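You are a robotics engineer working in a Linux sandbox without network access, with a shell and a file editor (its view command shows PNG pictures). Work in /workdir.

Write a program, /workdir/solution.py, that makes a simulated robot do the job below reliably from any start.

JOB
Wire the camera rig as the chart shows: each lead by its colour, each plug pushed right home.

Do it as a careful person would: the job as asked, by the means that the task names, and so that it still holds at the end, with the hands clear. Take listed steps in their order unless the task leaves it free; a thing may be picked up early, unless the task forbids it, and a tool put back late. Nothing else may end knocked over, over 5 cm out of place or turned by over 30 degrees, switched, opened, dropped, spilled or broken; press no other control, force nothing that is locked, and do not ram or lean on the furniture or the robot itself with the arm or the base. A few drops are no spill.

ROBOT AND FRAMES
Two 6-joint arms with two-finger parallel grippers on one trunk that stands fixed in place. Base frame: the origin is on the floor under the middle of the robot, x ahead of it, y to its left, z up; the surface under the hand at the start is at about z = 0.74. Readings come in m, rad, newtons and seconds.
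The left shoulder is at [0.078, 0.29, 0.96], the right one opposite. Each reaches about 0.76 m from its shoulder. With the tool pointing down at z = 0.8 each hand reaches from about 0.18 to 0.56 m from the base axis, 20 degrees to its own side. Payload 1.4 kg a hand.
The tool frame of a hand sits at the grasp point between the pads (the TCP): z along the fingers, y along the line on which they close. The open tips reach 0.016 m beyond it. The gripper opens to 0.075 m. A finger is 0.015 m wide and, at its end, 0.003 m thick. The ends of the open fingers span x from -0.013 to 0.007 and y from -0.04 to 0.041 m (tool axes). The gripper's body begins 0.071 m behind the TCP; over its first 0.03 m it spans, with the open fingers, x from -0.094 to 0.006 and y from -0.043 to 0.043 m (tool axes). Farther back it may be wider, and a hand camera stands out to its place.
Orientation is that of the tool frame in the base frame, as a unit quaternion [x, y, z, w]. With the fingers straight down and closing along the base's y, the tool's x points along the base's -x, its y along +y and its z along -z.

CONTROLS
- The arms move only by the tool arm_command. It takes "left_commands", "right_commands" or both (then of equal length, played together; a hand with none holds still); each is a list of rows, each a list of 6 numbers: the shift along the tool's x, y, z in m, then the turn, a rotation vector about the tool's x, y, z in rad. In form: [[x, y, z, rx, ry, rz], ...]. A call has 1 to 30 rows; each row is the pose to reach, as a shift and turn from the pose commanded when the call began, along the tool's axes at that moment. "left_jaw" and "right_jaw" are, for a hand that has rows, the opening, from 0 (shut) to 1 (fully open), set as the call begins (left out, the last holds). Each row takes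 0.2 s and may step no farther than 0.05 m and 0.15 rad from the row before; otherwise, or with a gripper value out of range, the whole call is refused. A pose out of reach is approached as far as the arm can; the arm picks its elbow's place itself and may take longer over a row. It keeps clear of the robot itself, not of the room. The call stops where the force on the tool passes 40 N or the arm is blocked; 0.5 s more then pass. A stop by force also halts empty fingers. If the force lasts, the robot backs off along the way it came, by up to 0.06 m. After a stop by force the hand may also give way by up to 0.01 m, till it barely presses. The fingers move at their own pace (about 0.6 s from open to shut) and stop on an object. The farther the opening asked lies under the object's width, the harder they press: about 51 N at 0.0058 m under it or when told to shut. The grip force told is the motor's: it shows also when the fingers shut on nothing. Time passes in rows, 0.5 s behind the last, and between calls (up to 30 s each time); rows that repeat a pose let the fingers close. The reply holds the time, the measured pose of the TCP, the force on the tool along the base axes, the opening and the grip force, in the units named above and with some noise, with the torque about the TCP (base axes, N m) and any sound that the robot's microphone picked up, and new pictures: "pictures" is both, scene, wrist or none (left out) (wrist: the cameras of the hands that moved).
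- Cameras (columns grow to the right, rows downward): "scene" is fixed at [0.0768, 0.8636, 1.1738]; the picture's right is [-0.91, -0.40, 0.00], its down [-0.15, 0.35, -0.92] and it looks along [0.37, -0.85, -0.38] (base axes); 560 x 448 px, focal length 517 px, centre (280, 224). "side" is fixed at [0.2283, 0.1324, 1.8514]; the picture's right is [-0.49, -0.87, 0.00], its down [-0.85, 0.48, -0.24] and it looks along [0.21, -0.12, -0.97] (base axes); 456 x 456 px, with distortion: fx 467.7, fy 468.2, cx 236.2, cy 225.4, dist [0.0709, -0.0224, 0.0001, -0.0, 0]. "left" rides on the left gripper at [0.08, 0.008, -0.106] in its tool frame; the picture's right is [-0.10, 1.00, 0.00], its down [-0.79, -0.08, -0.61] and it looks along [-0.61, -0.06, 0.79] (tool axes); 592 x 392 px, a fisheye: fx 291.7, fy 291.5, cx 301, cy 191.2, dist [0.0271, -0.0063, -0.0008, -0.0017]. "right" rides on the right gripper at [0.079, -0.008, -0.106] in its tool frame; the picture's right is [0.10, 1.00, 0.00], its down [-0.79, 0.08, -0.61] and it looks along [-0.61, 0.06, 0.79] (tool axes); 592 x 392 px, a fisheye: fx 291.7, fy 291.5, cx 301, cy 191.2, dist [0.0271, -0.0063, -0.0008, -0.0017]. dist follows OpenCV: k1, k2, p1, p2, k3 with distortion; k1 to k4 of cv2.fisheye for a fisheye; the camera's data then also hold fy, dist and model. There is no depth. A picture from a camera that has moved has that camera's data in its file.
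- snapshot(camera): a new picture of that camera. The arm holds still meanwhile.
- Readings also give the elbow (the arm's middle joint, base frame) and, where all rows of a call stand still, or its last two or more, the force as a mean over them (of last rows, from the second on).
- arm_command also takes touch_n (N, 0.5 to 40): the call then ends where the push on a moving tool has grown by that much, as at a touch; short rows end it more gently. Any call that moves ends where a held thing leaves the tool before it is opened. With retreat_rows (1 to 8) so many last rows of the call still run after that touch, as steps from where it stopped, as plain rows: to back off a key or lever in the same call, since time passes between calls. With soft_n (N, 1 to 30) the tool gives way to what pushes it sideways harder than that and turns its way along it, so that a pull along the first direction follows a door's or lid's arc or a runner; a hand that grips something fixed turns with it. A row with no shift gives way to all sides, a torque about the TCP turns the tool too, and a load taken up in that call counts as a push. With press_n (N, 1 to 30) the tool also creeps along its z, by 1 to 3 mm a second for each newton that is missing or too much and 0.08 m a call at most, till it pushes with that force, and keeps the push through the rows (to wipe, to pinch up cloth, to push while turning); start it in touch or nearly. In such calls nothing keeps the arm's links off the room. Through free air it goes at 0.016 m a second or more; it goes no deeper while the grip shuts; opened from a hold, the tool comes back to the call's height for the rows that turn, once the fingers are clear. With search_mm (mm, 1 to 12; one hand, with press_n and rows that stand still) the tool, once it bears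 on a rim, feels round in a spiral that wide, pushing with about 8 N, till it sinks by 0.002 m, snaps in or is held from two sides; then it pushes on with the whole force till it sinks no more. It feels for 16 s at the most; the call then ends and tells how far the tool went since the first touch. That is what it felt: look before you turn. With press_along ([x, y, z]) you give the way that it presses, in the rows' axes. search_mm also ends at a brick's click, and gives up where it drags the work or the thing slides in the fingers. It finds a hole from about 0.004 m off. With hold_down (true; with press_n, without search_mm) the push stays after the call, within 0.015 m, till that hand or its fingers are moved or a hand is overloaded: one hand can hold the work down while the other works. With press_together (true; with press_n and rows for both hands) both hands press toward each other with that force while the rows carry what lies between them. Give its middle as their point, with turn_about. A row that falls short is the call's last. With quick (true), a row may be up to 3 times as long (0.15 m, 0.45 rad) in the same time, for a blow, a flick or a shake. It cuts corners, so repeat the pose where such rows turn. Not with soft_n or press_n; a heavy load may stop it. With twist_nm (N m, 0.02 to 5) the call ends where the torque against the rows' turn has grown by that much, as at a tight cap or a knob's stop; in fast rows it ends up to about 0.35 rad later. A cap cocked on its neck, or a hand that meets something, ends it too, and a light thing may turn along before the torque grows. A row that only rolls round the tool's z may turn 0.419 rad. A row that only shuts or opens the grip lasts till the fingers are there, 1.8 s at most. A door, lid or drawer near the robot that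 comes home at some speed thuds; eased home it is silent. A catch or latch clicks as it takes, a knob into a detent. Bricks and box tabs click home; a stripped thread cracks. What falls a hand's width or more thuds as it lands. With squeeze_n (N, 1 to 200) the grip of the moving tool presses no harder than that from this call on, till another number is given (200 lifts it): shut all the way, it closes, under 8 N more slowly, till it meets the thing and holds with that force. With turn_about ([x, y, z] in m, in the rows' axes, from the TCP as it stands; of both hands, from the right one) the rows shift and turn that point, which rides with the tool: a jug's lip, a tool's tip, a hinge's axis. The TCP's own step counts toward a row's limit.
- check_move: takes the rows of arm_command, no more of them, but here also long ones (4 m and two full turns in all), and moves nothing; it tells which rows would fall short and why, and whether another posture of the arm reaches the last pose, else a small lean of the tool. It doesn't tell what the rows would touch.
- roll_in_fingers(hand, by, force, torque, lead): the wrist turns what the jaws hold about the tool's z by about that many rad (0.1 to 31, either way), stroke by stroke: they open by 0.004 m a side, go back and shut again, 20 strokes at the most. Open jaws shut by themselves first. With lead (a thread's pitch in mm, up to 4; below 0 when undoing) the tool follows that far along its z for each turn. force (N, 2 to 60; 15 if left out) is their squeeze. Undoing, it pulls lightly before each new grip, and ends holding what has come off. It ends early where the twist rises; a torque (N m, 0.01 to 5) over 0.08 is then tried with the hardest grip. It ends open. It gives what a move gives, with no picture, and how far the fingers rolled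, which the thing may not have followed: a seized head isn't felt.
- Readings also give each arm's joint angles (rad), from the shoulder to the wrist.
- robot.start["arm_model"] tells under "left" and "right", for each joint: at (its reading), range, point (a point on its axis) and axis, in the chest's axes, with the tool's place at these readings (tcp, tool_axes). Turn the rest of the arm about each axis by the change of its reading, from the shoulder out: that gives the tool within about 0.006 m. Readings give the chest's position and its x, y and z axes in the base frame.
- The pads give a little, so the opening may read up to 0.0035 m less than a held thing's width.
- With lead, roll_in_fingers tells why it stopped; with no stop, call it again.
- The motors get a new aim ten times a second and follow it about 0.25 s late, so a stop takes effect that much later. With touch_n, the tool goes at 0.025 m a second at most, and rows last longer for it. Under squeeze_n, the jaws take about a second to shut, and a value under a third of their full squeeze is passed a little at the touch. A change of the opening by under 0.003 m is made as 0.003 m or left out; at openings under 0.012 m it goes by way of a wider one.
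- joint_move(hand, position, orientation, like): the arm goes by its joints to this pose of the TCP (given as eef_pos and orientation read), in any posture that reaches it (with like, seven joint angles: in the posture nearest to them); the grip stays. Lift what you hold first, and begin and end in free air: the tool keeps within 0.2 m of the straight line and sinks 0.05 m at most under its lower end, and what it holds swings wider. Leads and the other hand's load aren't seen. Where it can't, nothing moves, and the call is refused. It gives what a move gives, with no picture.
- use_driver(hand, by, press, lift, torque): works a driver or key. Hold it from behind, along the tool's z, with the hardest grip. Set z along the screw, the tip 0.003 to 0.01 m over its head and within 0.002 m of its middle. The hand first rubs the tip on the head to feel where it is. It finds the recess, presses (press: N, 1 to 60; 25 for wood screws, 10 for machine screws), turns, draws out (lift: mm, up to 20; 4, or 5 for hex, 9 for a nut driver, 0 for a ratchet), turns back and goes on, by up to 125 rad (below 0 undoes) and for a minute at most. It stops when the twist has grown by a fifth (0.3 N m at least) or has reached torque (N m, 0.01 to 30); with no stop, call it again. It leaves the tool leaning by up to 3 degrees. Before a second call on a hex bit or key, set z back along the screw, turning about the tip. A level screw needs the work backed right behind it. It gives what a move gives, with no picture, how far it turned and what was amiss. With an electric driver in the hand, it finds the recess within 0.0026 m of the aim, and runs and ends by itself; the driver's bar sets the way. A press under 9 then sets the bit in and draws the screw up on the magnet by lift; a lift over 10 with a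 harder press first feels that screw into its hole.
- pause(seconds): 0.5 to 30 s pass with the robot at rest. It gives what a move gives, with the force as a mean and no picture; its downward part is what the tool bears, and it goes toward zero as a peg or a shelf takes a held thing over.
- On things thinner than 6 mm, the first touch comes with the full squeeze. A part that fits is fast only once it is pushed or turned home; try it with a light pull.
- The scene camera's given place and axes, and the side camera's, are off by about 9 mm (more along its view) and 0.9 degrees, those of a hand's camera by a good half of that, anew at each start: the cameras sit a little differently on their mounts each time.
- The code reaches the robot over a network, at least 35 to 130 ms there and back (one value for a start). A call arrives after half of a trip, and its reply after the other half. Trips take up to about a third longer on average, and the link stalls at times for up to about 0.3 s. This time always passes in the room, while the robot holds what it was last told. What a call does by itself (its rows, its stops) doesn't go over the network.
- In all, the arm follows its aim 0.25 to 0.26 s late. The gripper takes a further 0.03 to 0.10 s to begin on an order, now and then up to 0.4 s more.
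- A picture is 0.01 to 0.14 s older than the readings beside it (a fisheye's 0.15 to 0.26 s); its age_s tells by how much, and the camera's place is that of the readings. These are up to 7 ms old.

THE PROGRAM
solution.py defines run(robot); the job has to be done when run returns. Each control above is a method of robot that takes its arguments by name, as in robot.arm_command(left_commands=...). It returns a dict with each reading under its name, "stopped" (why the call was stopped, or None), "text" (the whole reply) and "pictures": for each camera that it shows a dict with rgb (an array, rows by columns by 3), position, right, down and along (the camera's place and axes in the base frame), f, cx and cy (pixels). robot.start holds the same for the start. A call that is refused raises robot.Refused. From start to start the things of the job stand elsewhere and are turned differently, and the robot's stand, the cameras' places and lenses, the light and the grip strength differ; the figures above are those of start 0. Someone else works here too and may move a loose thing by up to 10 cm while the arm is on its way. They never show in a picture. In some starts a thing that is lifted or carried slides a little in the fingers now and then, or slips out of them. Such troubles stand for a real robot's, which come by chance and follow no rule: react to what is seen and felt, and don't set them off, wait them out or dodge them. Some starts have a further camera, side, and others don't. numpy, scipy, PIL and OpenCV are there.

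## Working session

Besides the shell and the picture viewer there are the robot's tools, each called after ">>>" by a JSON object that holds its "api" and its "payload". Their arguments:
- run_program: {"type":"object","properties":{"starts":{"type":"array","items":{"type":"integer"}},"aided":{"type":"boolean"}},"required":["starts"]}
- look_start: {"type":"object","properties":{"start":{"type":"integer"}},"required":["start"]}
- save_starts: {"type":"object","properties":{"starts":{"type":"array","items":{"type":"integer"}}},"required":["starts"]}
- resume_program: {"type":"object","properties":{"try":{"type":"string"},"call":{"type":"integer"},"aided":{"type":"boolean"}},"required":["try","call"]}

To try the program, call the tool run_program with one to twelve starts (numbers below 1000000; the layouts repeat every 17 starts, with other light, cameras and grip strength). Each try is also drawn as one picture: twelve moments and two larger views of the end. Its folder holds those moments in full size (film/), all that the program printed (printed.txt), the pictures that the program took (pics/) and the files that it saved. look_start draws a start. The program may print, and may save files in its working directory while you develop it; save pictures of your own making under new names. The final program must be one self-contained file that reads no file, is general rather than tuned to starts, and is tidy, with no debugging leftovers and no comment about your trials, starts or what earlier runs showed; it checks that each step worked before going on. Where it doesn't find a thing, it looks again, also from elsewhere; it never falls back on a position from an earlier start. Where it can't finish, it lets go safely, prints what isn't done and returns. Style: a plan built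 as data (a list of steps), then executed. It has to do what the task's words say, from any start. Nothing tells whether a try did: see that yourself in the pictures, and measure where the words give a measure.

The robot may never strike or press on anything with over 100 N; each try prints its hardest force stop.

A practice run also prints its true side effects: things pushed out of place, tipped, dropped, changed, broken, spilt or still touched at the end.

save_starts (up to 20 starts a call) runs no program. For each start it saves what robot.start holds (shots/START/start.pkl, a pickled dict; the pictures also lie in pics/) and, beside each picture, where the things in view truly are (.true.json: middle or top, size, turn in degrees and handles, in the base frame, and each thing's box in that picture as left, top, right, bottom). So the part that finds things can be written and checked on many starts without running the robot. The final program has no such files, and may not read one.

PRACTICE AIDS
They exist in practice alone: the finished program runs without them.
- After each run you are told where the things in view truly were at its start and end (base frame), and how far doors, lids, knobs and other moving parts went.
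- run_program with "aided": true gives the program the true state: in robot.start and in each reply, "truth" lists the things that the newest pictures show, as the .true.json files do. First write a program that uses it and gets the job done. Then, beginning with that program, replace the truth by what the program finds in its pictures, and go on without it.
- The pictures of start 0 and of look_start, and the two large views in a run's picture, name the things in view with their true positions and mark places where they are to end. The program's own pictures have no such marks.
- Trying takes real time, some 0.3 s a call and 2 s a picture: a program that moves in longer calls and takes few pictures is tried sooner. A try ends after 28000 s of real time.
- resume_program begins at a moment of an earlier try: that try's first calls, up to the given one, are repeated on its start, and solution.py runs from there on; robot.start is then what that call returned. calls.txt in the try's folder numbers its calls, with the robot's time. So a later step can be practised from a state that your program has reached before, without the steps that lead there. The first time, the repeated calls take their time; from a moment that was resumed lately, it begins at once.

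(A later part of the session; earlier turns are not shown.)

```bash
cd /workdir && sed -n 329,665p lib.py
```

```text
            points += [a + (b - a) * (i + 1) / (n + 1) for i in range(n)]
            directions += [side * (b - a) / np.linalg.norm(b - a)] * n
    return np.array(points), np.array(directions)


def outline_pixels(lens, mount, width):
    """Points on the fingers' outlines, their pixels and the pixels' inward normals."""
    points, directions = finger_outline(width)
    uv = lens.pixels(mount.inv() @ points)
    along = lens.pixels(mount.inv() @ (points + 1e-4 * directions)) - uv
    return points, uv, along[:, ::-1] * [1, -1] / np.linalg.norm(along, axis=1)[:, None]


def guess_mounts(shots, nominal):
    """The shifts of the camera that best put the dark fingers inside their outlines."""
    across, along = np.arange(-16, 16.1, 1.6) * MM, np.arange(-36, 36.1, 3) * MM
    shifts = np.array(list(itertools.product(across, across, along))) @ nominal.R.T
    scores = np.zeros(len(shifts))
    for picture, width in shots:
        lens, shade = Lens(picture), np.log(cv2.GaussianBlur(picture["rgb"][..., 2] + np.float32(5), (0, 0), 1.2))
        points, _, inward = outline_pixels(lens, nominal, width)
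        uv = lens.pixels(nominal.inv() @ (points - shifts[:, None]))
        outside, inside = (sample(shade, uv + k * inward, cv2.INTER_LINEAR) for k in (-3.5, 3.5))
        scores += np.clip(outside - inside, -0.4, 0.4).sum(1)
    return [nominal.shifted(*shift) for shift in shifts[np.argsort(-scores)[:5]]]


def refine_mount(shots, mount, nominal):
    prior = np.diag(1 / np.repeat([8 * MM, 0.008], 3) ** 2)
    for reach in (6, 4, 3, 2, 2):
        normal, pull, agreeing = prior.copy(), prior @ mount.minus(nominal), []
        for picture, width in shots:
            lens = Lens(picture)
            points, uv, inward = outline_pixels(lens, mount, width)
            offset, strength = find_edges(picture["rgb"][..., 2].astype(np.float32), uv, inward, reach)
            slopes = -np.einsum("ni,nik->nk", inward, lens.motion_slopes(mount, points, mount.p))
            w = (strength > 3) / (1 + (offset / (0.02 * reach ** 2 + 0.1 * reach)) ** 2) / 0.2 ** 2
            normal += slopes.T @ (w[:, None] * slopes)
            pull -= slopes.T @ (w * offset)
            agreeing.append((strength > 3) & (abs(offset) < 0.6))
        mount = mount.nudged(-np.linalg.solve(normal, pull))
    return mount, float(np.mean(agreeing))


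def fit_mount(shots, nominal):
    """The camera's true pose in the tool frame and how well it fits the fingers in (picture, opening) pairs."""
    return max((refine_mount(shots, guess, nominal) for guess in guess_mounts(shots, nominal)), key=lambda fit: fit[1])


# ------------------------------------------------------------------ pictures

TABLE_RGB = np.array([63.0, 90.0, 110.0])
# colour of a lead: its RGB where the table reads TABLE_RGB, and a mix of RGB that brings it out
PAINTS = {
    "white": ((164, 162, 147), (1.0, 0.0, -0.57)),
    "red": ((138, 46, 37), (1.0, -1.0, 0.0)),
    "green": ((48, 102, 57), (-0.5, 1.0, -0.6)),
    "yellow": ((148, 122, 29), (0.5, 0.5, -0.8)),
    "purple": ((70, 47, 88), (0.6, -1.0, 0.45)),
    "black": ((40, 42, 41), (0.0, -0.3, -0.5)),
    "orange": ((170, 93, 38), (0.9, 0.0, -0.6)),
}
COLOURS = list(PAINTS)
BARE = len(COLOURS)


def table_colour(rgb):
    """The median colour of the bluish table top in a picture, or None."""
    soft = cv2.GaussianBlur(rgb.astype(np.float32) + 1, (0, 0), 1.5)[::3, ::3]
    red, blue = np.log(soft[..., 0] / soft[..., 1]), np.log(soft[..., 2] / soft[..., 1])
    table = (abs(red + 0.36) < 0.17) & (abs(blue - 0.21) < 0.14) & (soft[..., 1] > 35)
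    return np.median(soft[table], 0) if table.sum() > 1500 else None


class View:
    """A hand camera's picture, balanced on the table's colour, with the gripper masked out."""

    def __init__(self, picture, mount, width, table):
        self.lens, self.camera, self.sighted = Lens(picture), None, False
        self.rgb = picture["rgb"].astype(np.float32) * np.float32(TABLE_RGB / table)
        self.glaring = (picture["rgb"][..., 0] > 248) & (picture["rgb"][..., 1] < 215)
        self.gray = cv2.cvtColor(self.rgb, cv2.COLOR_RGB2GRAY)
        rows, columns = self.gray.shape
        self.free = np.zeros((rows, columns), np.uint8)
        cv2.circle(self.free, tuple(int(c) for c in self.lens.centre), 320, 1, -1)
        self.free[[0, -1]] = self.free[:, [0, -1]] = 0
        palm = cv2.convexHull(self.project(PALM, mount).astype(np.float32))[:, 0]
        finger = np.vstack([FINGER, FINGER_ROOT])
        for corners in [palm] + [self.project(finger_points(finger, width, side), mount) for side in (1, -1)]:
            cv2.fillPoly(self.free, [corners.round().astype(np.int32)], 0)
        self.free = cv2.erode(self.free, np.ones((5, 5), np.uint8))
        self.open, self._paint = self.free.copy(), None

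    def cover(self, shape, pose):
        """Marks what a plug at pose hides."""
        for part in shape.parts:
            seen = self.camera.inv() @ (pose @ part)
            if seen[:, 2].min() > 0.02:
                hull = cv2.convexHull(self.lens.pixels(seen).round().astype(np.int32))
                cv2.fillConvexPoly(self.open, hull, 0)
                cv2.polylines(self.open, [hull], True, 0, 7)

    def project(self, points, camera=None):
        return self.lens.pixels((camera or self.camera).inv() @ points)

    def paints_at(self, points):
        """The index of the colour seen at each point, or -1 where the gripper hides it."""
        uv = self.project(points)
        return np.where(sample(self.free, uv, cv2.INTER_NEAREST), sample(self.paint, uv, cv2.INTER_NEAREST), np.int8(-1))

    @property
    def paint(self):
        """For each pixel the index of the lead colour that it shows; BARE for the table."""
        if self._paint is None:
            soft = cv2.GaussianBlur(self.rgb, (0, 0), 0.7) + 1
            red, green, blue = soft.transpose(2, 0, 1)
            clipped_orange = self.glaring & (abs(blue / green - 0.49) < 0.16)
            soft[clipped_orange, 0] = np.maximum(red, 1.7 * green)[clipped_orange]
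            samples = np.array([PAINTS[c][0] for c in COLOURS] + [TABLE_RGB], np.float32)
            samples /= np.linalg.norm(samples, axis=1)[:, None]
            paint = (soft @ samples.T).argmax(2).astype(np.uint8)
            white, black = COLOURS.index("white"), COLOURS.index("black")
            neutral = (paint == white) | (paint == black)
            paint[neutral] = np.where(green[neutral] > 75, white, black)
            block = np.ones((3, 3), np.uint8)
            core = cv2.morphologyEx(np.uint8(paint == black), cv2.MORPH_OPEN, block[:2, :2])
            paint[(cv2.dilate(core, block) > 0) & (paint == BARE) & (green < 75)] = black
            self._paint = paint
        return self._paint


# ----------------------------------------------------------------- the plugs

# body length, width, height, rounding; boot length and end diameters; nose length, width, height (mm)
SHAPES = {
    "lan": (32, 17, 14, 2, 13, 8.5, 4.8, 11, 11.8, 8),
    "usb": (32, 17, 12, 2, 12, 8.3, 4.9, 8, 12, 4.5),
    "jack": (32, 13, 13, 0.8, 13, 8.6, 4.8, 12.5, 3.5, 3.5),
    "dc": (32, 13, 13, 0.8, 13, 8.6, 4.8, 8.5, 5.5, 5.5),
}


def ring(x, diameter, n=28):
    a = np.arange(n) * 2 * np.pi / n
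    return np.c_[np.full(n, x), diameter / 2 * np.cos(a), diameter / 2 * np.sin(a)]


class Shape:
    """A kind of plug as three convex parts; its origin is the shoulder, x runs along the nose."""

    def __init__(self, kind, on_edge=False):
        length, width, height, r, boot, d0, d1, nose, nose_w, nose_h = np.array(SHAPES[kind]) * MM
        if on_edge:
            width, height, nose_w, nose_h = height, width, nose_h, nose_w
        self.kind, self.round, self.on_edge = kind, kind in ("jack", "dc"), on_edge
        self.length, self.width, self.height, self.nose, self.boot = length, width, height, nose, boot
        signs = np.array(list(itertools.product((-1, 1), repeat=3)))
        if self.round:
            profile = ((0, 2), (0.3, 0.6), (1, 0))
            body = np.vstack([ring(x, width - cut * r) for inset, cut in profile
                              for x in (-inset * r, inset * r - length)])
            tip = np.vstack([ring(0, nose_w, 16), ring(nose, nose_w, 16)])
        else:
            bulges = np.array(list(itertools.product((0.0, 1.0), repeat=3))[1:])
            corner = np.array([length, width, height]) / 2 - r + r * bulges / np.linalg.norm(bulges, axis=1)[:, None]
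            body = (signs[:, None] * corner).reshape(-1, 3) - [length / 2, 0, 0]
            tip = signs * np.array([nose, nose_w, nose_h]) / 2 + [nose / 2, 0, 0]
        self.parts = [body, np.vstack([ring(-length, d0), ring(-length - boot, d1)]), tip]
        # Only a LAN plug's nose has the colour of its body.
        self.painted = self.parts if kind == "lan" else self.parts[:2]

    def behind(self, x):
        """The same plug, cut down to its boot and the part of its body that lies behind x."""
        cut = copy.copy(self)
        cut.painted = [self.parts[0][self.parts[0][:, 0] < x + 1.5 * MM], self.parts[1]]
        return cut

    def lying(self, x, y, yaw):
        return flat_pose((x, y, TABLE_Z + self.height / 2), yaw)

    def outline(self, view, pose, step=1.5):
        """Points and outward normals along the silhouette of body and boot, where no other painted part adjoins."""
        hulls = []
        for part in self.painted:
            uv = view.project(pose @ part)
            order = cv2.convexHull(uv.astype(np.float32), returnPoints=False)[:, 0]
            corners = uv[order]
            sides = np.roll(corners, -1, 0) - corners
            lengths = np.linalg.norm(sides, axis=1) + 1e-9
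            normals = sides[:, ::-1] * [1, -1] / lengths[:, None]
            normals *= np.sign(((corners - corners.mean(0)) * normals).sum())
            hulls.append((part[order], corners, sides, lengths, normals))
        found = []
        for k, (points, corners, sides, lengths, normals) in enumerate(hulls[:2]):
            run = np.r_[0, np.cumsum(lengths)]
            at = np.arange(step / 2, run[-1], step)
            i = np.searchsorted(run, at) - 1
            share = ((at - run[i]) / lengths[i])[:, None]
            uv, ahead = corners[i] + share * sides[i], np.roll(points, -1, 0)
            keep = np.ones(len(at), bool) if k != 1 else points[i, 0] != ahead[i, 0]
            for m, other in enumerate(hulls):
                if m != k:
                    keep &= ((uv[:, None] - other[1]) * other[4]).sum(2).max(1) > 1.0
            local = points[i] + share * (ahead[i] - points[i])
            found.append(np.c_[local, normals[i]][keep])
        found = np.vstack(found)
        return pose @ found[:, :3], found[:, 3:]

    def fit(self, view, mix, expected, spread, reaches=(6, 4, 3, 2, 1.5, 1.5), start=None):
        """The plug's pose and the share of its outline that agrees; mix is the mix of RGB that brings it out."""
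        pose, prior, agreeing = start or expected, np.linalg.inv(spread), 0.0
        contrast = view.rgb @ np.float32(mix)
        for reach in reaches:
            points, normals = self.outline(view, pose)
            uv = view.project(points)
            use = (sample(view.free, uv, cv2.INTER_NEAREST) > 0) if len(uv) else np.zeros(0, bool)
            if use.sum() < 15:
                return expected, 0.0
            points, normals, uv = points[use], normals[use], uv[use]
            offset, strength = find_edges(contrast, uv, normals, reach)
            slopes = np.einsum("ni,nik->nk", normals, view.lens.motion_slopes(view.camera, points, pose.p))
            step, trust = np.zeros(6), np.clip((strength - 2) / 6, 0, 1)
            for tolerance in (reach, reach / 2, max(0.4, reach / 4)):
                w = trust / (1 + ((offset - slopes @ step) / tolerance) ** 2) ** 2 / 0.6 ** 2
                step = np.linalg.solve(slopes.T @ (w[:, None] * slopes) + prior,
                                       slopes.T @ (w * offset) - prior @ pose.minus(expected))
            pose = pose.nudged(step)
            agreeing = float(((abs(offset - slopes @ step) < 0.8) & (strength > 2.5)).mean())
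        return pose, agreeing

    def seek(self, view, mix, expected, spread):
        """Like fit; where the outline agrees poorly, it also begins from before and behind the expected place."""
        best = self.fit(view, mix, expected, spread)
        for shift in (-0.005, 0.005) if best[1] < 0.7 else ():
            pose, agreeing = self.fit(view, mix, expected, spread, start=expected @ Pose((shift, 0, 0)))
            best = (pose, agreeing) if agreeing > best[1] + 0.1 else best
        return best


def cord_courses():
    """The courses that a seated plug and its cord can take from the socket down to the table, the straightest first."""
    run = np.arange(-42, 150, 4) * MM
    bends = sorted(itertools.product(np.arange(-15, 16, 3) * DEG, range(-12, 13)), key=lambda bend: np.hypot(30 * bend[0], bend[1]))
    headings = np.array([(run > 0) * (turn + curve * run) for turn, curve in bends])
    fall = run.clip(0) / 0.18
    z = -0.039 * (6 * fall ** 2 - 8 * fall ** 3 + 3 * fall ** 4)
    x, y = (3.9 * MM * np.cumsum(part, 1) for part in (-np.cos(headings), np.sin(headings)))
    return np.stack(np.broadcast_arrays(x, y, z), -1)


COURSES = cord_courses()
STEP = 6 * MM


def course_scores(span):
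    """Small scores for the courses, the best for that of a cord whose other end is plugged in so far to the left."""
    return -abs(COURSES[..., 1] - 0.38 * span * np.linspace(-0.3, 1, COURSES.shape[1]).clip(0) ** 2).mean(1)


class Ground:
    """A view laid flat, a millimetre to the cell, at the height of the lying plugs' axes."""

    LEVEL = TABLE_Z + 6.5 * MM

    def __init__(self, view):
        self.view, eye = view, view.camera.p
        self.xs, self.ys = np.arange(-450, 39) * MM, eye[1] + np.arange(-339, 339) * MM
        grid = np.stack(np.broadcast_arrays(self.xs[None], self.ys[:, None], self.LEVEL), -1)
        uv = cv2.resize(view.project(grid[1::3, 1::3]).astype(np.float32), None, fx=3, fy=3)
        self.paint = sample(view.paint, uv, cv2.INTER_NEAREST)
        self.seen = sample(view.open, uv, cv2.INTER_NEAREST) > 0
        self.seen &= np.linalg.norm(grid - eye, axis=2) < 2.1 * (eye[2] - self.LEVEL)
        self.before_rig = grid[..., 0] < -0.011

    def cells(self, points):
        return (np.asarray(points)[..., :2] - (self.xs[0], self.ys[0])) / MM

    def shows(self, shape, pose):
        """Whether the whole of a plug that lies at pose is in view."""
        xs = np.linspace(-shape.length - shape.boot - 0.004, 0.002, 8)
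        points = pose @ np.array([(x, y, 0) for x in xs for y in (-0.009, 0.009)])
        return sample(self.seen.view(np.uint8), self.cells(points), cv2.INTER_NEAREST).mean() > 0.9

    def plugs(self, colour, shape):
        """Where plugs of a colour seem to lie: (score, pose) pairs."""
        free = self.seen & self.before_rig
        own, table = free & (self.paint == COLOURS.index(colour)), free & (self.paint == BARE)
        inside = (own - 1.0 * table - 0.15 * (free & ~own & ~table)).astype(np.float32)
        outside = own.astype(np.float32)
        mass = cv2.GaussianBlur(outside, (0, 0), 5.0) - cv2.blur(outside, (45, 45))
        found = []
        for _ in range(6):
            _, peak, _, (i, j) = cv2.minMaxLoc(mass)
            if peak < 0.3:
                break
            windows = [cv2.getRectSubPix(layer, (121, 121), (i, j)) for layer in (inside, outside)]
            spot = np.array([self.xs[i], self.ys[j], self.LEVEL])
            matches = sorted((self._match(shape, spot, yaw, windows) for yaw in np.arange(-180, 180, 10) * DEG),
                             key=lambda item: -item[0])
            opposite = next(item for item in matches if item[1].R[:, 0] @ matches[0][1].R[:, 0] < -0.5)
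            score, pose = max(matches[0], opposite,
                              key=lambda item: item[0] + 0.07 * len(self.trail(colour, shape, item[1], 4)))
            cv2.circle(mass, (i, j), 12, 0, -1)
            if score > 0.45:
                found.append((score, pose))
                ends = self.cells(pose @ np.array([[0, 0, 0], [-shape.length, 0, 0]])).round().astype(int)
                cv2.line(mass, tuple(ends[0]), tuple(ends[1]), 0, 24)
        return found

    def trail(self, colour, shape, pose, most=22):
        """Poses along a plug's cord, from its boot on, each heading toward the plug."""
        point, heading, found = pose @ np.array([-shape.length - shape.boot, 0, 0]), pose.yaw, []
        point[2], turns = TABLE_Z + 3 * MM, np.arange(-30, 31, 3) * DEG
        for _ in range(most):
            ways = np.c_[np.cos(heading + turns), np.sin(heading + turns), 0 * turns]
            paints = self.view.paints_at(point - ways[:, None] * np.arange(3, 25, 1.0)[:, None] * MM)
            shares = np.where(paints == COLOURS.index(colour), 1, 0.35 * (paints != BARE)).mean(1)
            best = (gaussian_filter1d(shares, 2.0, mode="constant") - 0.1 * turns ** 2).argmax()
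            if shares[best] < 0.5 or point[0] > -0.012:
                break
            point, heading = point - STEP * ways[best], heading + turns[best]
            found.append(flat_pose(point, heading))
        return found

    def _match(self, shape, spot, yaw, windows):
        """The best place near spot for a plug that points along yaw, and its score."""
        middle, eye = shape.lying(0, 0, yaw) @ Pose((shape.length / 2, 0, 0)), self.view.camera.p
        masks = np.zeros((3, 101, 101), np.uint8)
        for mask, part in zip(masks, shape.painted):
            rays = middle.shifted(*spot[:2]) @ part - eye
            corners = ((eye + rays * ((self.LEVEL - eye[2]) / rays[:, 2:]) - spot)[:, :2] / MM + 50) * 16
            cv2.fillConvexPoly(mask, cv2.convexHull(corners.astype(np.int32)), 1, shift=4)
        plug = masks.max(0)
        rim = np.float32(cv2.dilate(plug, np.ones((9, 9), np.uint8)) - plug)
        core = np.float32(cv2.erode(masks[0], np.ones((2, 2), np.uint8)) + 2 * (masks[1] > masks[0]))
        scores = cv2.matchTemplate(windows[0], core, cv2.TM_CCORR) - cv2.matchTemplate(windows[1], rim, cv2.TM_CCORR)
        _, score, _, (u, v) = cv2.minMaxLoc(scores / core.sum())
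```

```bash
cd /workdir && sed -n 1,470p job.py
```

```text
from lib import *  #dev

# -------------------------------------------------------------- loose plugs

TILT = 27 * DEG
HOLD_AT = 23.5 * MM
ON_TABLE = np.diag([0.004, 0.004, 0.0003, 0.005, 0.005, 0.2]) ** 2
BRIGHT = (1.0, 0.0, 0.0)
IN_SOCKET = np.diag([0.004, 0.0008, 0.0006, 0.02, 0.05, 0.03]) ** 2


def socket_pose(socket):
    return Pose((0, SOCKETS[socket][1] * MM, 0))


def spread_about(pose, view, sizes):
    """A covariance from sizes along and across the line of sight to pose, and about pose's axes."""
    ray = (pose.p - view.camera.p) / np.linalg.norm(pose.p - view.camera.p)
    along, across, *turns = np.array(sizes) ** 2
    spread = np.zeros((6, 6))
    spread[:3, :3] = across * np.eye(3) + (along - across) * np.outer(ray, ray)
    spread[3:, 3:] = pose.R @ np.diag(turns) @ pose.R.T
    return spread


def spread_in_hand(pose, view, sizes):
    """A covariance for a held plug: sizes along, up and across the line of sight, and about its axes at the grip."""
    ray = (pose.p - view.camera.p) / np.linalg.norm(pose.p - view.camera.p)
    up = np.cross(ray, pose.R[:, 1]) / np.linalg.norm(np.cross(ray, pose.R[:, 1]))
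    root = np.zeros((6, 6))
    root[:3, :3] = np.c_[ray, up, np.cross(ray, up)] * sizes[:3] * MM
    root[3:, 3:] = pose.R * sizes[3:] * DEG
    root[:3, 3:] = -skew(HOLD_AT * pose.R[:, 0]) @ root[3:, 3:]
    return root @ root.T


def pinched(held):
    """The pose that the pads force on a plug which lay at held in the tool's frame."""
    ahead = held.R[:, 0] * (1, 0, 1) / np.hypot(held.R[0, 0], held.R[2, 0])
    return Pose(held.p * (1, 0, 1), np.c_[ahead, (0, 1, 0), np.cross(ahead, (0, 1, 0))])


def slide(pose, view, axis, by):
    """pose, moved along the line of sight till its coordinate axis has changed by so much."""
    ray = pose.p - view.camera.p
    return pose.shifted(*(ray * by / ray[axis]))


def lattice(xs, ys, z):
    return np.array([(x, y, z) for x in xs for y in ys])


def gaps(points, others):
    """For each point, how far the nearest of the others is, as seen from above."""
    return np.linalg.norm(points[:, None, :2] - others[:, :2], axis=2).min(1, initial=1.0)


def left_of(points, line):
    """How far points lie to the left of a line that leads away from the rig."""
    line = line[line[:, 0].argsort()]
    return points[..., 1] - np.interp(points[..., 0], line[:, 0], line[:, 1])


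def finger_room(points):
    """How far beside a seated plug's cord the points of a loose plug must lie, for the fingers to get at it."""
    return np.interp(points[..., 0], (-0.13, -0.05), (0.016, 0.03))


def intrusion(points, cord):
    """How far a plug, given by points along it, lies inside the room that a hanging cord takes."""
    return (finger_room(points) - abs(left_of(points, cord))).max(-1)


class Grip:
    """A way to take a lead with the fingertips on the table; tool is given in the plug's frame."""

    def __init__(self, shape, spot=Pose((-HOLD_AT, 0, 0)), tilt=TILT, flipped=False, clutter=0.0):
        self.spot, self.tilt, self.flipped, self.clutter = spot, tilt, flipped, clutter
        self.on_body = spot.p[0] > -shape.length
        self.width = shape.width if self.on_body else 6 * MM
        self.jaw = self.width + (7 * MM if clutter > 0.05 and self.on_body else 11 * MM)
        heading = flat_pose(spot.p, spot.yaw + np.pi * flipped)
        tool = heading @ tool_pose((-10 * MM * np.sin(tilt), 0, 0), 0, tilt)
        self.tool = tool.shifted(z=-shape.height / 2 - (tool @ FINGER)[:, 2].min())


class Plug:
    """A loose plug as it was last seen."""

    def __init__(self, colour, shape, pose, score, ground):
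        self.colour, self.shape, self.pose, self.score, self.ground = colour, shape, pose, score, ground
        self.mix, self.lead, self.on_edge = PAINTS[colour][1], np.zeros(2), False
        self.trail = ground.trail(colour, shape, pose)
        self.beside = ground.view.free.copy()
        for part in shape.parts:
            hull = cv2.convexHull(ground.view.project(pose @ part).round().astype(np.int32))
            cv2.fillConvexPoly(self.beside, hull, 0)
            cv2.polylines(self.beside, [hull], True, 0, 4)
        self.grip = Grip(shape, clutter=self.clutter(Pose((-HOLD_AT, 0, 0)), shape.width))
        top = ground.view.paints_at(pose @ lattice(np.arange(-30, -2) * MM, (-0.002, 0.002), shape.height / 2))
        neutral = (COLOURS.index("white"), COLOURS.index("black"), BARE, -1)
        self.covered = float((~np.isin(top, (COLOURS.index(colour), *neutral))).mean())
        around = ground.view.paints_at(pose @ lattice(np.arange(-40, 20, 3) * MM, (-0.025, -0.016, 0.016, 0.025), 0))
        self.on_table = (around == BARE).sum() > 0.25 * (around >= 0).sum()

    @property
    def middle(self):
        return self.pose @ np.array([-self.shape.length / 2, 0, 0])

    def spine(self, pose=None):
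        """Points from the shoulder to the end of the boot."""
        return (pose or self.pose) @ lattice(np.linspace(0, -self.shape.length - self.shape.boot, 8), (0,), 0)

    def line(self, steps=30):
        """Points a millimetre apart along the plug and so many steps of its cord, led straight on past its trail."""
        end = self.trail[-1] if self.trail else Pose(self.spine()[-1], self.pose.R)
        cord = [*(pose.p for pose in self.trail), *end @ lattice(-STEP * np.arange(1, 9), (0,), 0)]
        corners = np.array([self.pose @ (self.shape.nose, 0, 0), *self.spine(), *cord[:steps]])
        return np.linspace(corners[:-1], corners[1:], 6, endpoint=False, axis=1).reshape(-1, 3)

    def lies_under(self, other):
        """Whether another plug, or the first part of its cord, was seen to lie on this one's cord."""
        line, paint = self.line(), COLOURS.index(other.colour)
        crossing = gaps(line, other.line(8)) < 0.003
        return other.colour != self.colour and any(
            (plug.ground.view.paints_at(line)[crossing] == paint).sum() >= 3 for plug in (self, other))

    def right_of(self, other):
        return left_of(self.middle, other.line()) < left_of(other.middle, self.line())

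    def heading_at(self, place):
        """The heading that the stiff cord will give the plug once it is moved to place."""
        tail = (self.trail or [self.pose])[-1] @ np.array([STEP * len(self.trail) - 0.15, 0, 0])
        before, after = (complex(*(point - tail)[:2]) for point in (self.pose.p, place))
        return self.pose.yaw + 1.2 * np.angle(after / before)

    def seek_cord(self, view, spot):
        """The plug's pose, shifted so that a spot of its trail lies on the cord as seen in view; and how plain that is."""
        shifts, spot = np.arange(-12, 13) * MM, self.pose @ spot
        paints = view.paints_at(spot @ lattice(np.arange(-12, 13, 2) * MM, shifts, 0)).reshape(-1, len(shifts))
        shares = (paints == COLOURS.index(self.colour)).mean(0)
        best = (gaussian_filter1d(shares, 1.5) - 15 * abs(shifts)).argmax()
        return self.pose.shifted(*(shifts[best] * spot.R[:, 1])), shares[best]

    def clutter(self, spot, width):
        """The share of the room for the fingers at spot that is taken by other things."""
        gaps = width / 2 + np.arange(1.5, 9) * MM
        room = self.pose @ spot @ lattice(np.arange(-8, 8.1, 1.5) * MM, np.r_[gaps, -gaps], 0)
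        room[:, 2] = TABLE_Z + 2.5 * MM
        view = self.ground.view
        shown = sample(self.beside, view.project(room), cv2.INTER_NEAREST) > 0
        return float((shown & (view.paints_at(room) != BARE)).sum() / max(shown.sum(), len(room) / 2))

    def gone_in(self, view):
        """Whether a view shows the bare table where the plug lay."""
        body = self.pose @ lattice(np.arange(-30, -1) * MM, (-0.003, 0, 0.003), 0)
        return (view.paints_at(body) == BARE).mean() > 0.5

    def grips(self):
        """The ways to take hold of the plug or its cord, in order to move it."""
        spots = [(Pose((-back * MM, 0, 0)), self.shape.width) for back in (10, 17, 24, 29)]
        spots += [(Pose((-43 * MM, 0, 0)), 8 * MM)] + [(self.pose.inv() @ pose, 7 * MM) for pose in self.trail]
        for spot, width in spots:
            clutter = self.clutter(spot, width)
            for tilt, flipped in itertools.product(np.array([-12, 8, 24, 35]) * DEG, (False, True)):
                yield Grip(self.shape, spot, tilt, flipped, clutter)


# ------------------------------------------------------------------- the job

# The chart, from right to left; this is also the order of work, so that each cord comes to lie on the finished ones.
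WIRING = {
    "orange": ("LAMP/POWER", "SUPPLY/LAMP"),
    "black": ("SUPPLY/TRIGGER", "TRIGGER/POWER"),
    "purple": ("TRIGGER/SYNC B", "CAMERA B/SYNC"),
    "yellow": ("TRIGGER/SYNC A", "CAMERA A/SYNC"),
    "green": ("CAMERA B/DATA", "RECORDER/CAM B"),
    "red": ("CAMERA A/DATA", "RECORDER/CAM A"),
    "white": ("RECORDER/LAN", "NETWORK/LAN"),
}
CLEAR_Z = 0.04
LIFT = 0.02
# how far a plug is moved at the least to get it clear, and how far its cord may then pull it back
TOW, SPRING = 0.025, 0.015
# x and z of the tool, its tilt and its opening, for looks at the table
LOOKOUTS = [(-0.17, 0.09, 0, 0.0), (-0.09, 0.04, 15, 0.075), (-0.24, 0.10, -15, 0.0), (-0.12, 0.04, 32, 0.075)]
# where a nose is likeliest to enter, in mm to the left of and above a socket's middle, and how widely that scatters
AIMS = {"lan": (0, -0.3, 0.6, 1.1), "usb": (0, 0.2, 0.6, 0.9), "jack": (0, 0.6, 0.6, 0.9), "dc": (0, 0.6, 0.6, 0.9)}
MOST_SETBACKS = 50
# newtons, row by row
FEEL = (4, 7.5, 7.5)
PUSHES = [(10, 20, 30, 25, 11, 3, 3), (11, 23, 33, 26, 12, 3, 3), (12, 25, 36, 26, 12, 3, 3)]


class Setback(Exception):
    """A step that did not work out."""


class Job:
    """The state of the work. Its steps may give further steps, which are then taken first."""

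    def __init__(self, robot):
        self.robot, self.front = robot, Front()
        self.troubles = (Setback, robot.Refused, ValueError, cv2.error)
        self.hands = {side: Hand(robot, side, self.front) for side in ("left", "right")}
        self.wiring = {socket: colour for colour, ends in WIRING.items() for socket in ends}
        self.shapes = {colour: Shape(SOCKETS[socket][0]) for socket, colour in self.wiring.items()}
        self.postures = {colour: [shape] + [Shape(shape.kind, on_edge=True)] * (not shape.round)
                         for colour, shape in self.shapes.items()}
        self.courses = {socket: course_scores(socket_pose(mate).p[1] - socket_pose(socket).p[1])
                        for ends in WIRING.values() for socket, mate in (ends, ends[::-1])}
        self.loose, self.awkward, self.stale, self.topples = [], set(), False, 0
        self.seated, self.proud = set(), set()
        self.tries, self.clearings, self.searches, self.checks = Counter(), Counter(), Counter(), 0
        self.failed_spots, self.checked = [], False
        self.hand = None

    # ---- moving about

    def use(self, side):
        """Makes the hand of a side the working one, with the other one out of its way."""
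        if self.hand and self.hand.side != side:
            self.park(self.hand.side)
        self.hand = self.hands[side]
        return self.hand

    def go(self, *waypoints, **options):
        view = self.hand.move(*waypoints, **options)
        if self.hand.stopped:
            raise Setback("the arm met something")
        return view

    def look(self, *waypoints, **options):
        return self.settle(self.go(*waypoints, look=True, **options))

    def settle(self, view):
        """Places a view by the rig's lettering, with the known plugs left out."""
        for socket in self.seated:
            view.cover(self.shapes[self.wiring[socket]], socket_pose(socket))
        if self.hand.load:
            view.cover(self.hand.load.shape, self.hand.tool @ self.hand.load.held)
        before = view.camera  #dev
        self.hand.sight(view)
        view.jump = dd(view.camera.minus(before))  #dev
        return view

    def route(self, goal):
        """Waypoints to goal that pass over everything on the table."""
        here = self.hand.tool
        rise = [here.shifted(z=CLEAR_Z - here.p[2])] if here.p[2] < CLEAR_Z - 0.008 else []
        drop = [goal.shifted(z=CLEAR_Z - goal.p[2])] if goal.p[2] < CLEAR_Z - 0.008 else []
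        return rise + drop + [goal]

    def sides_near(self, y):
        """Both sides, first the one that is nearer to a place along the rig."""
        place = self.hands["left"].base.inv() @ np.array([0, y, 0])
        return ("left", "right") if place[1] > 0 else ("right", "left")

    def clearance(self, points):
        """How far points stay from the devices and the seated plugs."""
        boxes = [((0.1, 0, -0.011), (0.105, 0.42, 0.053))]
        for socket in self.seated:
            shape, y = self.shapes[self.wiring[socket]], socket_pose(socket).p[1]
            boxes += [((-0.016, y, -0.001), (0.017, shape.width / 2, shape.height / 2 + 0.001)),
                      ((-0.043, y, -0.002), (0.011, 0.005, 0.006))]
        middles, halves = np.array(boxes).transpose(1, 0, 2)
        beyond = abs(points[:, None] - middles) - halves
        return (np.linalg.norm(beyond.clip(0), axis=2) + beyond.max(2).clip(None, 0)).min()

    def cord(self, socket):
        """Points along the plug in a socket and its cord, as far as that is in the air: as seen, or else as foreseen."""
        return socket_pose(socket) @ COURSES[self.courses[socket].argmax()]

    def hanging(self):
        return np.reshape([self.cord(socket) for socket in self.seated], (-1, 3))

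    def sidestep(self, pose, grip, toward):
        """The shift from a grip at which the fingers come down with no hanging cord between them, best on the side of y = toward."""
        spot, cords = pose @ grip.spot, self.hanging()
        ahead, aside, _ = (spot.inv() @ cords[cords[:, 2] > TABLE_Z + 0.011]).T
        shifts = [shift * spot.R[:, 1] for shift in np.arange(-20, 21) * 2 * MM
                  if (abs(aside[abs(ahead) < 0.026] - shift) > grip.jaw / 2 + 0.005).all()]
        return min(shifts, key=lambda shift: np.linalg.norm(shift) - 0.3 * shift[1] * np.sign(toward - spot.p[1]), default=None)

    def allows(self, side, pose, grip):
        """Whether a hand can take a grip on a plug at pose, clear of the devices, the seated plugs and their cords."""
        tool = pose @ grip.tool
        return (abs(tool.yaw) < 110 * DEG and self.clearance(tool @ gripper_points(grip.jaw)) > 0.0025
                and self.sidestep(pose, grip, 0.0) is not None and self.hands[side].reaches(tool))

    # ---- keeping track of the plugs

    def missing(self, colour):
        """How many plugs of a colour are still to be plugged in."""
        return sum(self.wiring[socket] == colour for socket in self.wiring.keys() - self.seated)

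    def lying(self, colour):
        return [plug for plug in self.loose if plug.colour == colour]

    def note(self, view):
        """Brings the list of loose plugs up to date from a view; gives those that it shows."""
        ground, fresh = Ground(view), []
        for socket in self.seated:
            if abs(socket_pose(socket).p[1] - view.camera.p[1]) < 0.16:
                paints = view.paints_at(socket_pose(socket) @ COURSES)
                fit = (paints == COLOURS.index(self.wiring[socket])) - 0.5 * (paints >= 0)
                self.courses[socket] = 0.4 * self.courses[socket] + fit.mean(1)
        for colour, shape in ((colour, shape) for colour in WIRING if self.missing(colour) for shape in self.postures[colour]):
            lenient = self.searches[colour] > 1
            for score, pose in ground.plugs(colour, shape):
                pose, agreeing = shape.fit(view, PAINTS[colour][1], pose, ON_TABLE, reaches=(3, 2, 1.5))
                plug = Plug(colour, shape, flat_pose(pose.p, pose.yaw), score + 0.5 * agreeing - 0.08 * shape.on_edge, ground)
                plain = ground.shows(shape, pose) and score > 0.55 and agreeing > 0.4 and (len(plug.trail) > 1 or score > 0.7)
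                if plug.on_table and abs(pose.p[1]) < 0.58 and pose.p[0] > -0.3 and (plain or lenient and len(plug.trail) > 3):
                    fresh.append(plug)
        older = [plug for plug in self.loose if not plug.gone_in(view)]
        self.loose = []
        for plug in sorted(fresh, key=lambda plug: -plug.score) + older:
            apart = all(np.linalg.norm(plug.middle - other.middle) > 0.011 for other in self.loose)
            if apart and len(self.lying(plug.colour)) < self.missing(plug.colour):
                self.loose.append(plug)
        D.keep('note', view, [(p.shape, p.pose) for p in self.loose], f"{view.patches} {view.jump}", ' '.join(f"{p.colour[:2]}{'E'*p.shape.on_edge}({p.pose.p[0]*1e3:.0f},{p.pose.p[1]*1e3:.0f},{p.pose.yaw/DEG:.0f} s{p.score:.2f} c{p.grip.clutter:.2f} v{p.covered:.2f} t{len(p.trail)})" for p in fresh if p in self.loose))  #dev
        return [plug for plug in fresh if plug in self.loose]

    def plug_in(self, view, socket):
        """A list with the pose of the plug that is seen in a socket; empty if none is."""
        colour, hole = self.wiring[socket], socket_pose(socket)
        shape = self.shapes[colour].behind(0)
        mix = BRIGHT if colour == "white" else PAINTS[colour][1]
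        fits = [shape.fit(view, mix, hole.shifted(-out), IN_SOCKET, reaches=(4, 3, 2, 1.5)) for out in (0, 0.006)]
        if max(agreeing for _, agreeing in fits) < 0.7 and colour != "white":
            askew = [flat_pose(hole.p + (0.003, 0, 0), yaw * DEG) @ Pose((-0.004, 0, 0)) for yaw in (-20, -10, 10, 20)]
            fits += [shape.fit(view, mix, pose, IN_SOCKET, reaches=(4, 3, 2, 1.5)) for pose in askew]
        pose, agreeing = max(fits, key=lambda fit: fit[1] + 4 * fit[0].p[0].clip(None, 0))
        body = view.paints_at(pose @ lattice(np.arange(-29, -3) * MM, (-0.003, 0, 0.003), 0.003))
        boot = view.paints_at(pose @ lattice(np.arange(-48, -40) * MM, (-0.001, 0, 0.001), 0))
        share = (boot != BARE).mean() if colour == "white" else (body == COLOURS.index(colour)).mean()
        D.keep('seat', view, [(shape, pose)], socket, view.patches, pp(hole.inv() @ pose), round(agreeing, 2), round(share, 2), np.array([f[0].p[0] * 1e3 for f in fits]))  #dev
        return [pose] if share > 0.5 and agreeing > (0.5 if colour == "white" else 0.3) else []

    @staticmethod
    def home(poses):
        """Whether a plug sits deep and straight in its socket, by the poses at which it was seen in one look or more."""
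        if not poses:
            return False
        depth, yaw = np.median([(pose.p[0], pose.yaw) for pose in poses], 0)
        return depth > (-0.0005 if len(poses) < 3 else -0.001) and abs(yaw) < 4 * DEG

    # ---- choosing what to do

    def fitter(self, plug, socket, pose=None):
        """The side that can take a plug as it lies, or from pose, and put it into socket; or None."""
        hole, pose = socket_pose(socket), pose or plug.pose
        for side in self.sides_near((2 * hole.p[1] + pose.p[1]) / 3):
            if self.allows(side, pose, plug.grip) and self.hands[side].reaches(hole @ plug.grip.tool, 0.025):
                return side

    def cords_by(self, socket, plug):
        """The cords that a loose plug has to keep clear of, once socket is filled."""
        return [self.cord(end) for end in WIRING[self.wiring[socket]] if end == socket or self.wiring[end] != plug.colour]

    def in_way(self, plug, socket):
        """The other loose plugs that lie on this one's lead, or would lie under it if it were put into socket."""
        others = [other for other in self.loose if other is not plug and self.clearings[socket] < 5]
        return [other for other in others if any(intrusion(other.spine(), cord) > 0 for cord in self.cords_by(socket, other))
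                or self.clearings[socket] < 2 and any(end.lies_under(other) for end in self.lying(plug.colour))]

    def first_to_clear(self, plug, socket):
        """What to move, and how far at least, to get a plug out of a socket's way: its other end, if that blocks it."""
        spine = plug.spine()
        needed = SPRING + max([(finger_room(spine) - left_of(spine, cord)).max() for cord in self.cords_by(socket, plug)
                               if intrusion(spine, cord) > 0], default=0.0)
        for mate in self.lying(plug.colour):
            gap = mate.middle[1] - plug.middle[1]
            if plug.colour != self.wiring[socket] and 0 < gap < needed + 0.02:
                return mate, max(TOW, needed + 0.035 - gap)
        return plug, TOW

    def cost(self, plug, socket):
        """How unpromising it is to put plug into socket next."""
        left = socket == WIRING[plug.colour][1]
        crossed = any(plug.right_of(mate) == left for mate in self.lying(plug.colour) if mate is not plug)
        return (len(self.in_way(plug, socket)) + 4 * crossed + 0.5 * left + 0.3 * self.tries[socket]
                + 1.5 * plug.grip.clutter + 4 * plug.covered)

    def tow_grip(self, plug):
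        """The best side and grip for moving a plug to a handier place."""
        def cost(grip):
            spot, heading = plug.pose @ grip.spot.p, (plug.pose @ grip.tool).yaw
            tried = sum(np.linalg.norm(spot - other) < 0.02 for other in self.failed_spots)
            overhung = gaps(spot[None], self.hanging())[0] < 0.012
            return (4 * grip.clutter + 8 * abs(grip.spot.p[0] + HOLD_AT) + 0.4 * (not grip.on_body) + 0.6 * tried
                    + 0.8 * overhung + 0.4 * abs(grip.tilt - 20 * DEG) + 0.15 * heading ** 2)

        for grip in sorted(plug.grips(), key=cost):
            for side in self.sides_near(plug.middle[1]):
                if self.allows(side, plug.pose, grip):
                    return side, grip
        raise Setback("there is no way to take hold of the plug")

    def crowding(self, plug, points):
        """How much of the table round some points is taken by other leads than the held plug's, or by its other end."""
        ground = plug.ground
        taken = np.where(ground.seen, ~np.isin(ground.paint, (BARE, COLOURS.index(plug.colour))), 0.2).astype(np.float32)
        for other in self.loose:
            for line, width in ((other.line(0), 16), (other.line(), 8)):
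                cv2.polylines(taken, [ground.cells(line).round().astype(np.int32)], False, 1.0, width)
        return sample(cv2.blur(taken, (11, 41)), ground.cells(points), cv2.INTER_NEAREST).mean(-1)

    def free_place(self, plug, least, planned):
        """A clear place for the held plug, at least so far from where it lay and away from filled and planned sockets."""
        hand, order = self.hand, list(WIRING)
        places = lattice(np.arange(-0.14, -0.054, 0.006), plug.pose.p[1] + np.arange(-0.2, 0.2, 0.004), 0)
        headings = np.array([plug.heading_at(place) for place in places])
        # A plug that its cord turns sideways is laid down straighter than it will stay.
        poses = [plug.shape.lying(*place[:2], heading if abs(heading) < 0.8 else 0.3 * heading)
                 for place, heading in zip(places, headings)]
        spines = np.array([plug.spine(pose) for pose in poses])
        shifts = spines.mean(1)[:, :2] - plug.spine().mean(0)[:2]
        costs = 6 * self.crowding(plug, spines) + 1.5 * (abs(headings) - 0.6).clip(0)
        costs += 6 * np.linalg.norm(shifts, axis=1) + 2 * (np.linalg.norm(shifts, axis=1) < least)
        yielding = any(order.index(self.wiring[socket]) < order.index(plug.colour) for socket in planned)
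        costs += 2 * (shifts[:, 1] < least) if yielding else 1.5 * abs(places[:, 1] - socket_pose(plug.socket).p[1])
        if not plug.taken.on_body:
            costs += 60 * (abs(shifts[:, 1]) + shifts[:, 0]).clip(0) + 20 * (places[:, 0] + 0.11).clip(0)
        for other in self.loose:
            crossing = (left_of(spines.mean(1), other.line()) < 0) != plug.right_of(other)
            costs += (3 if other.colour == plug.colour else 0.8) * crossing
        depths = [intrusion(spines, cord) for socket in self.seated | planned for cord in self.cords_by(socket, plug)]
        costs += np.interp(np.max(depths, 0), (-SPRING, 0, 0.03), (0, 1.2, 3)) if depths else 0
        for pose, kept in itertools.product([poses[i] for i in costs.argsort()[:300]], (1, 0.5, 0)):
            pose = flat_pose(pose.p, kept * pose.yaw)
            tool = pose @ plug.taken.tool
            turn = abs(tool.yaw - (plug.pose @ plug.taken.tool).yaw)
            clear = self.clearance(tool @ gripper_points(plug.taken.jaw)) > 0.004
            if turn < 170 * DEG and clear and hand.reaches(tool) and self.fitter(plug, plug.socket, pose.shifted(0.01)):
                return pose
        self.failed_spots.append(plug.pose @ plug.taken.spot.p)
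        return plug.pose

    # ---- steps: getting ready

    def park(self, side):
        hand = self.hand = self.hands[side]
        hand.move(*self.route(hand.base @ tool_pose((0.33, 0.42 * hand.sign, 0.97), 0, 10 * DEG)), hold=0)
        self.hand = None

    def calibrate(self, side):
        """Finds how the hand's camera sits, and where the rig stands."""
        hand = self.use(side)
        nominal = hand.mount  #dev
        for x, y, tilt in ((0.38, 0.2, 20), (0.36, 0.3, 8), (0.33, 0.13, 28)):
            shots = []
            for jaw in (0.075, 0.052, 0.03):
                self.go(tool_pose((x, y * hand.sign, 0.86), 0, tilt * DEG), jaw=jaw, hold=4, look=True)
                shots.append((hand.reply["pictures"][side], hand.width))
            mount, agreeing = fit_mount(shots, hand.mount)
            if agreeing > 0.7:
                break
        if agreeing < 0.5:
            raise Setback("the fingers are not to be made out")
        hand.mount = mount
        view = hand.view(shots[-1][0])
        others = [(0.40, 0.12, 0.85, 28), (0.37, 0.28, 0.85, 22), (0.44, 0.2, 0.88, 20), (0.35, 0.1, 0.84, 25)]
        while not hand.find_rig(view):
            if not others:
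                raise Setback("the rig is not in view")
            x, y, z, tilt = others.pop(0)
            view = self.go(tool_pose((x, y * hand.sign, z), 0, tilt * DEG), jaw=0.0, look=True)
        D.keep('rig', view, [], side, 'mount', dd(hand.mount.minus(nominal)), round(agreeing, 2), view.patches, pp(hand.base.inv()))  #dev
```

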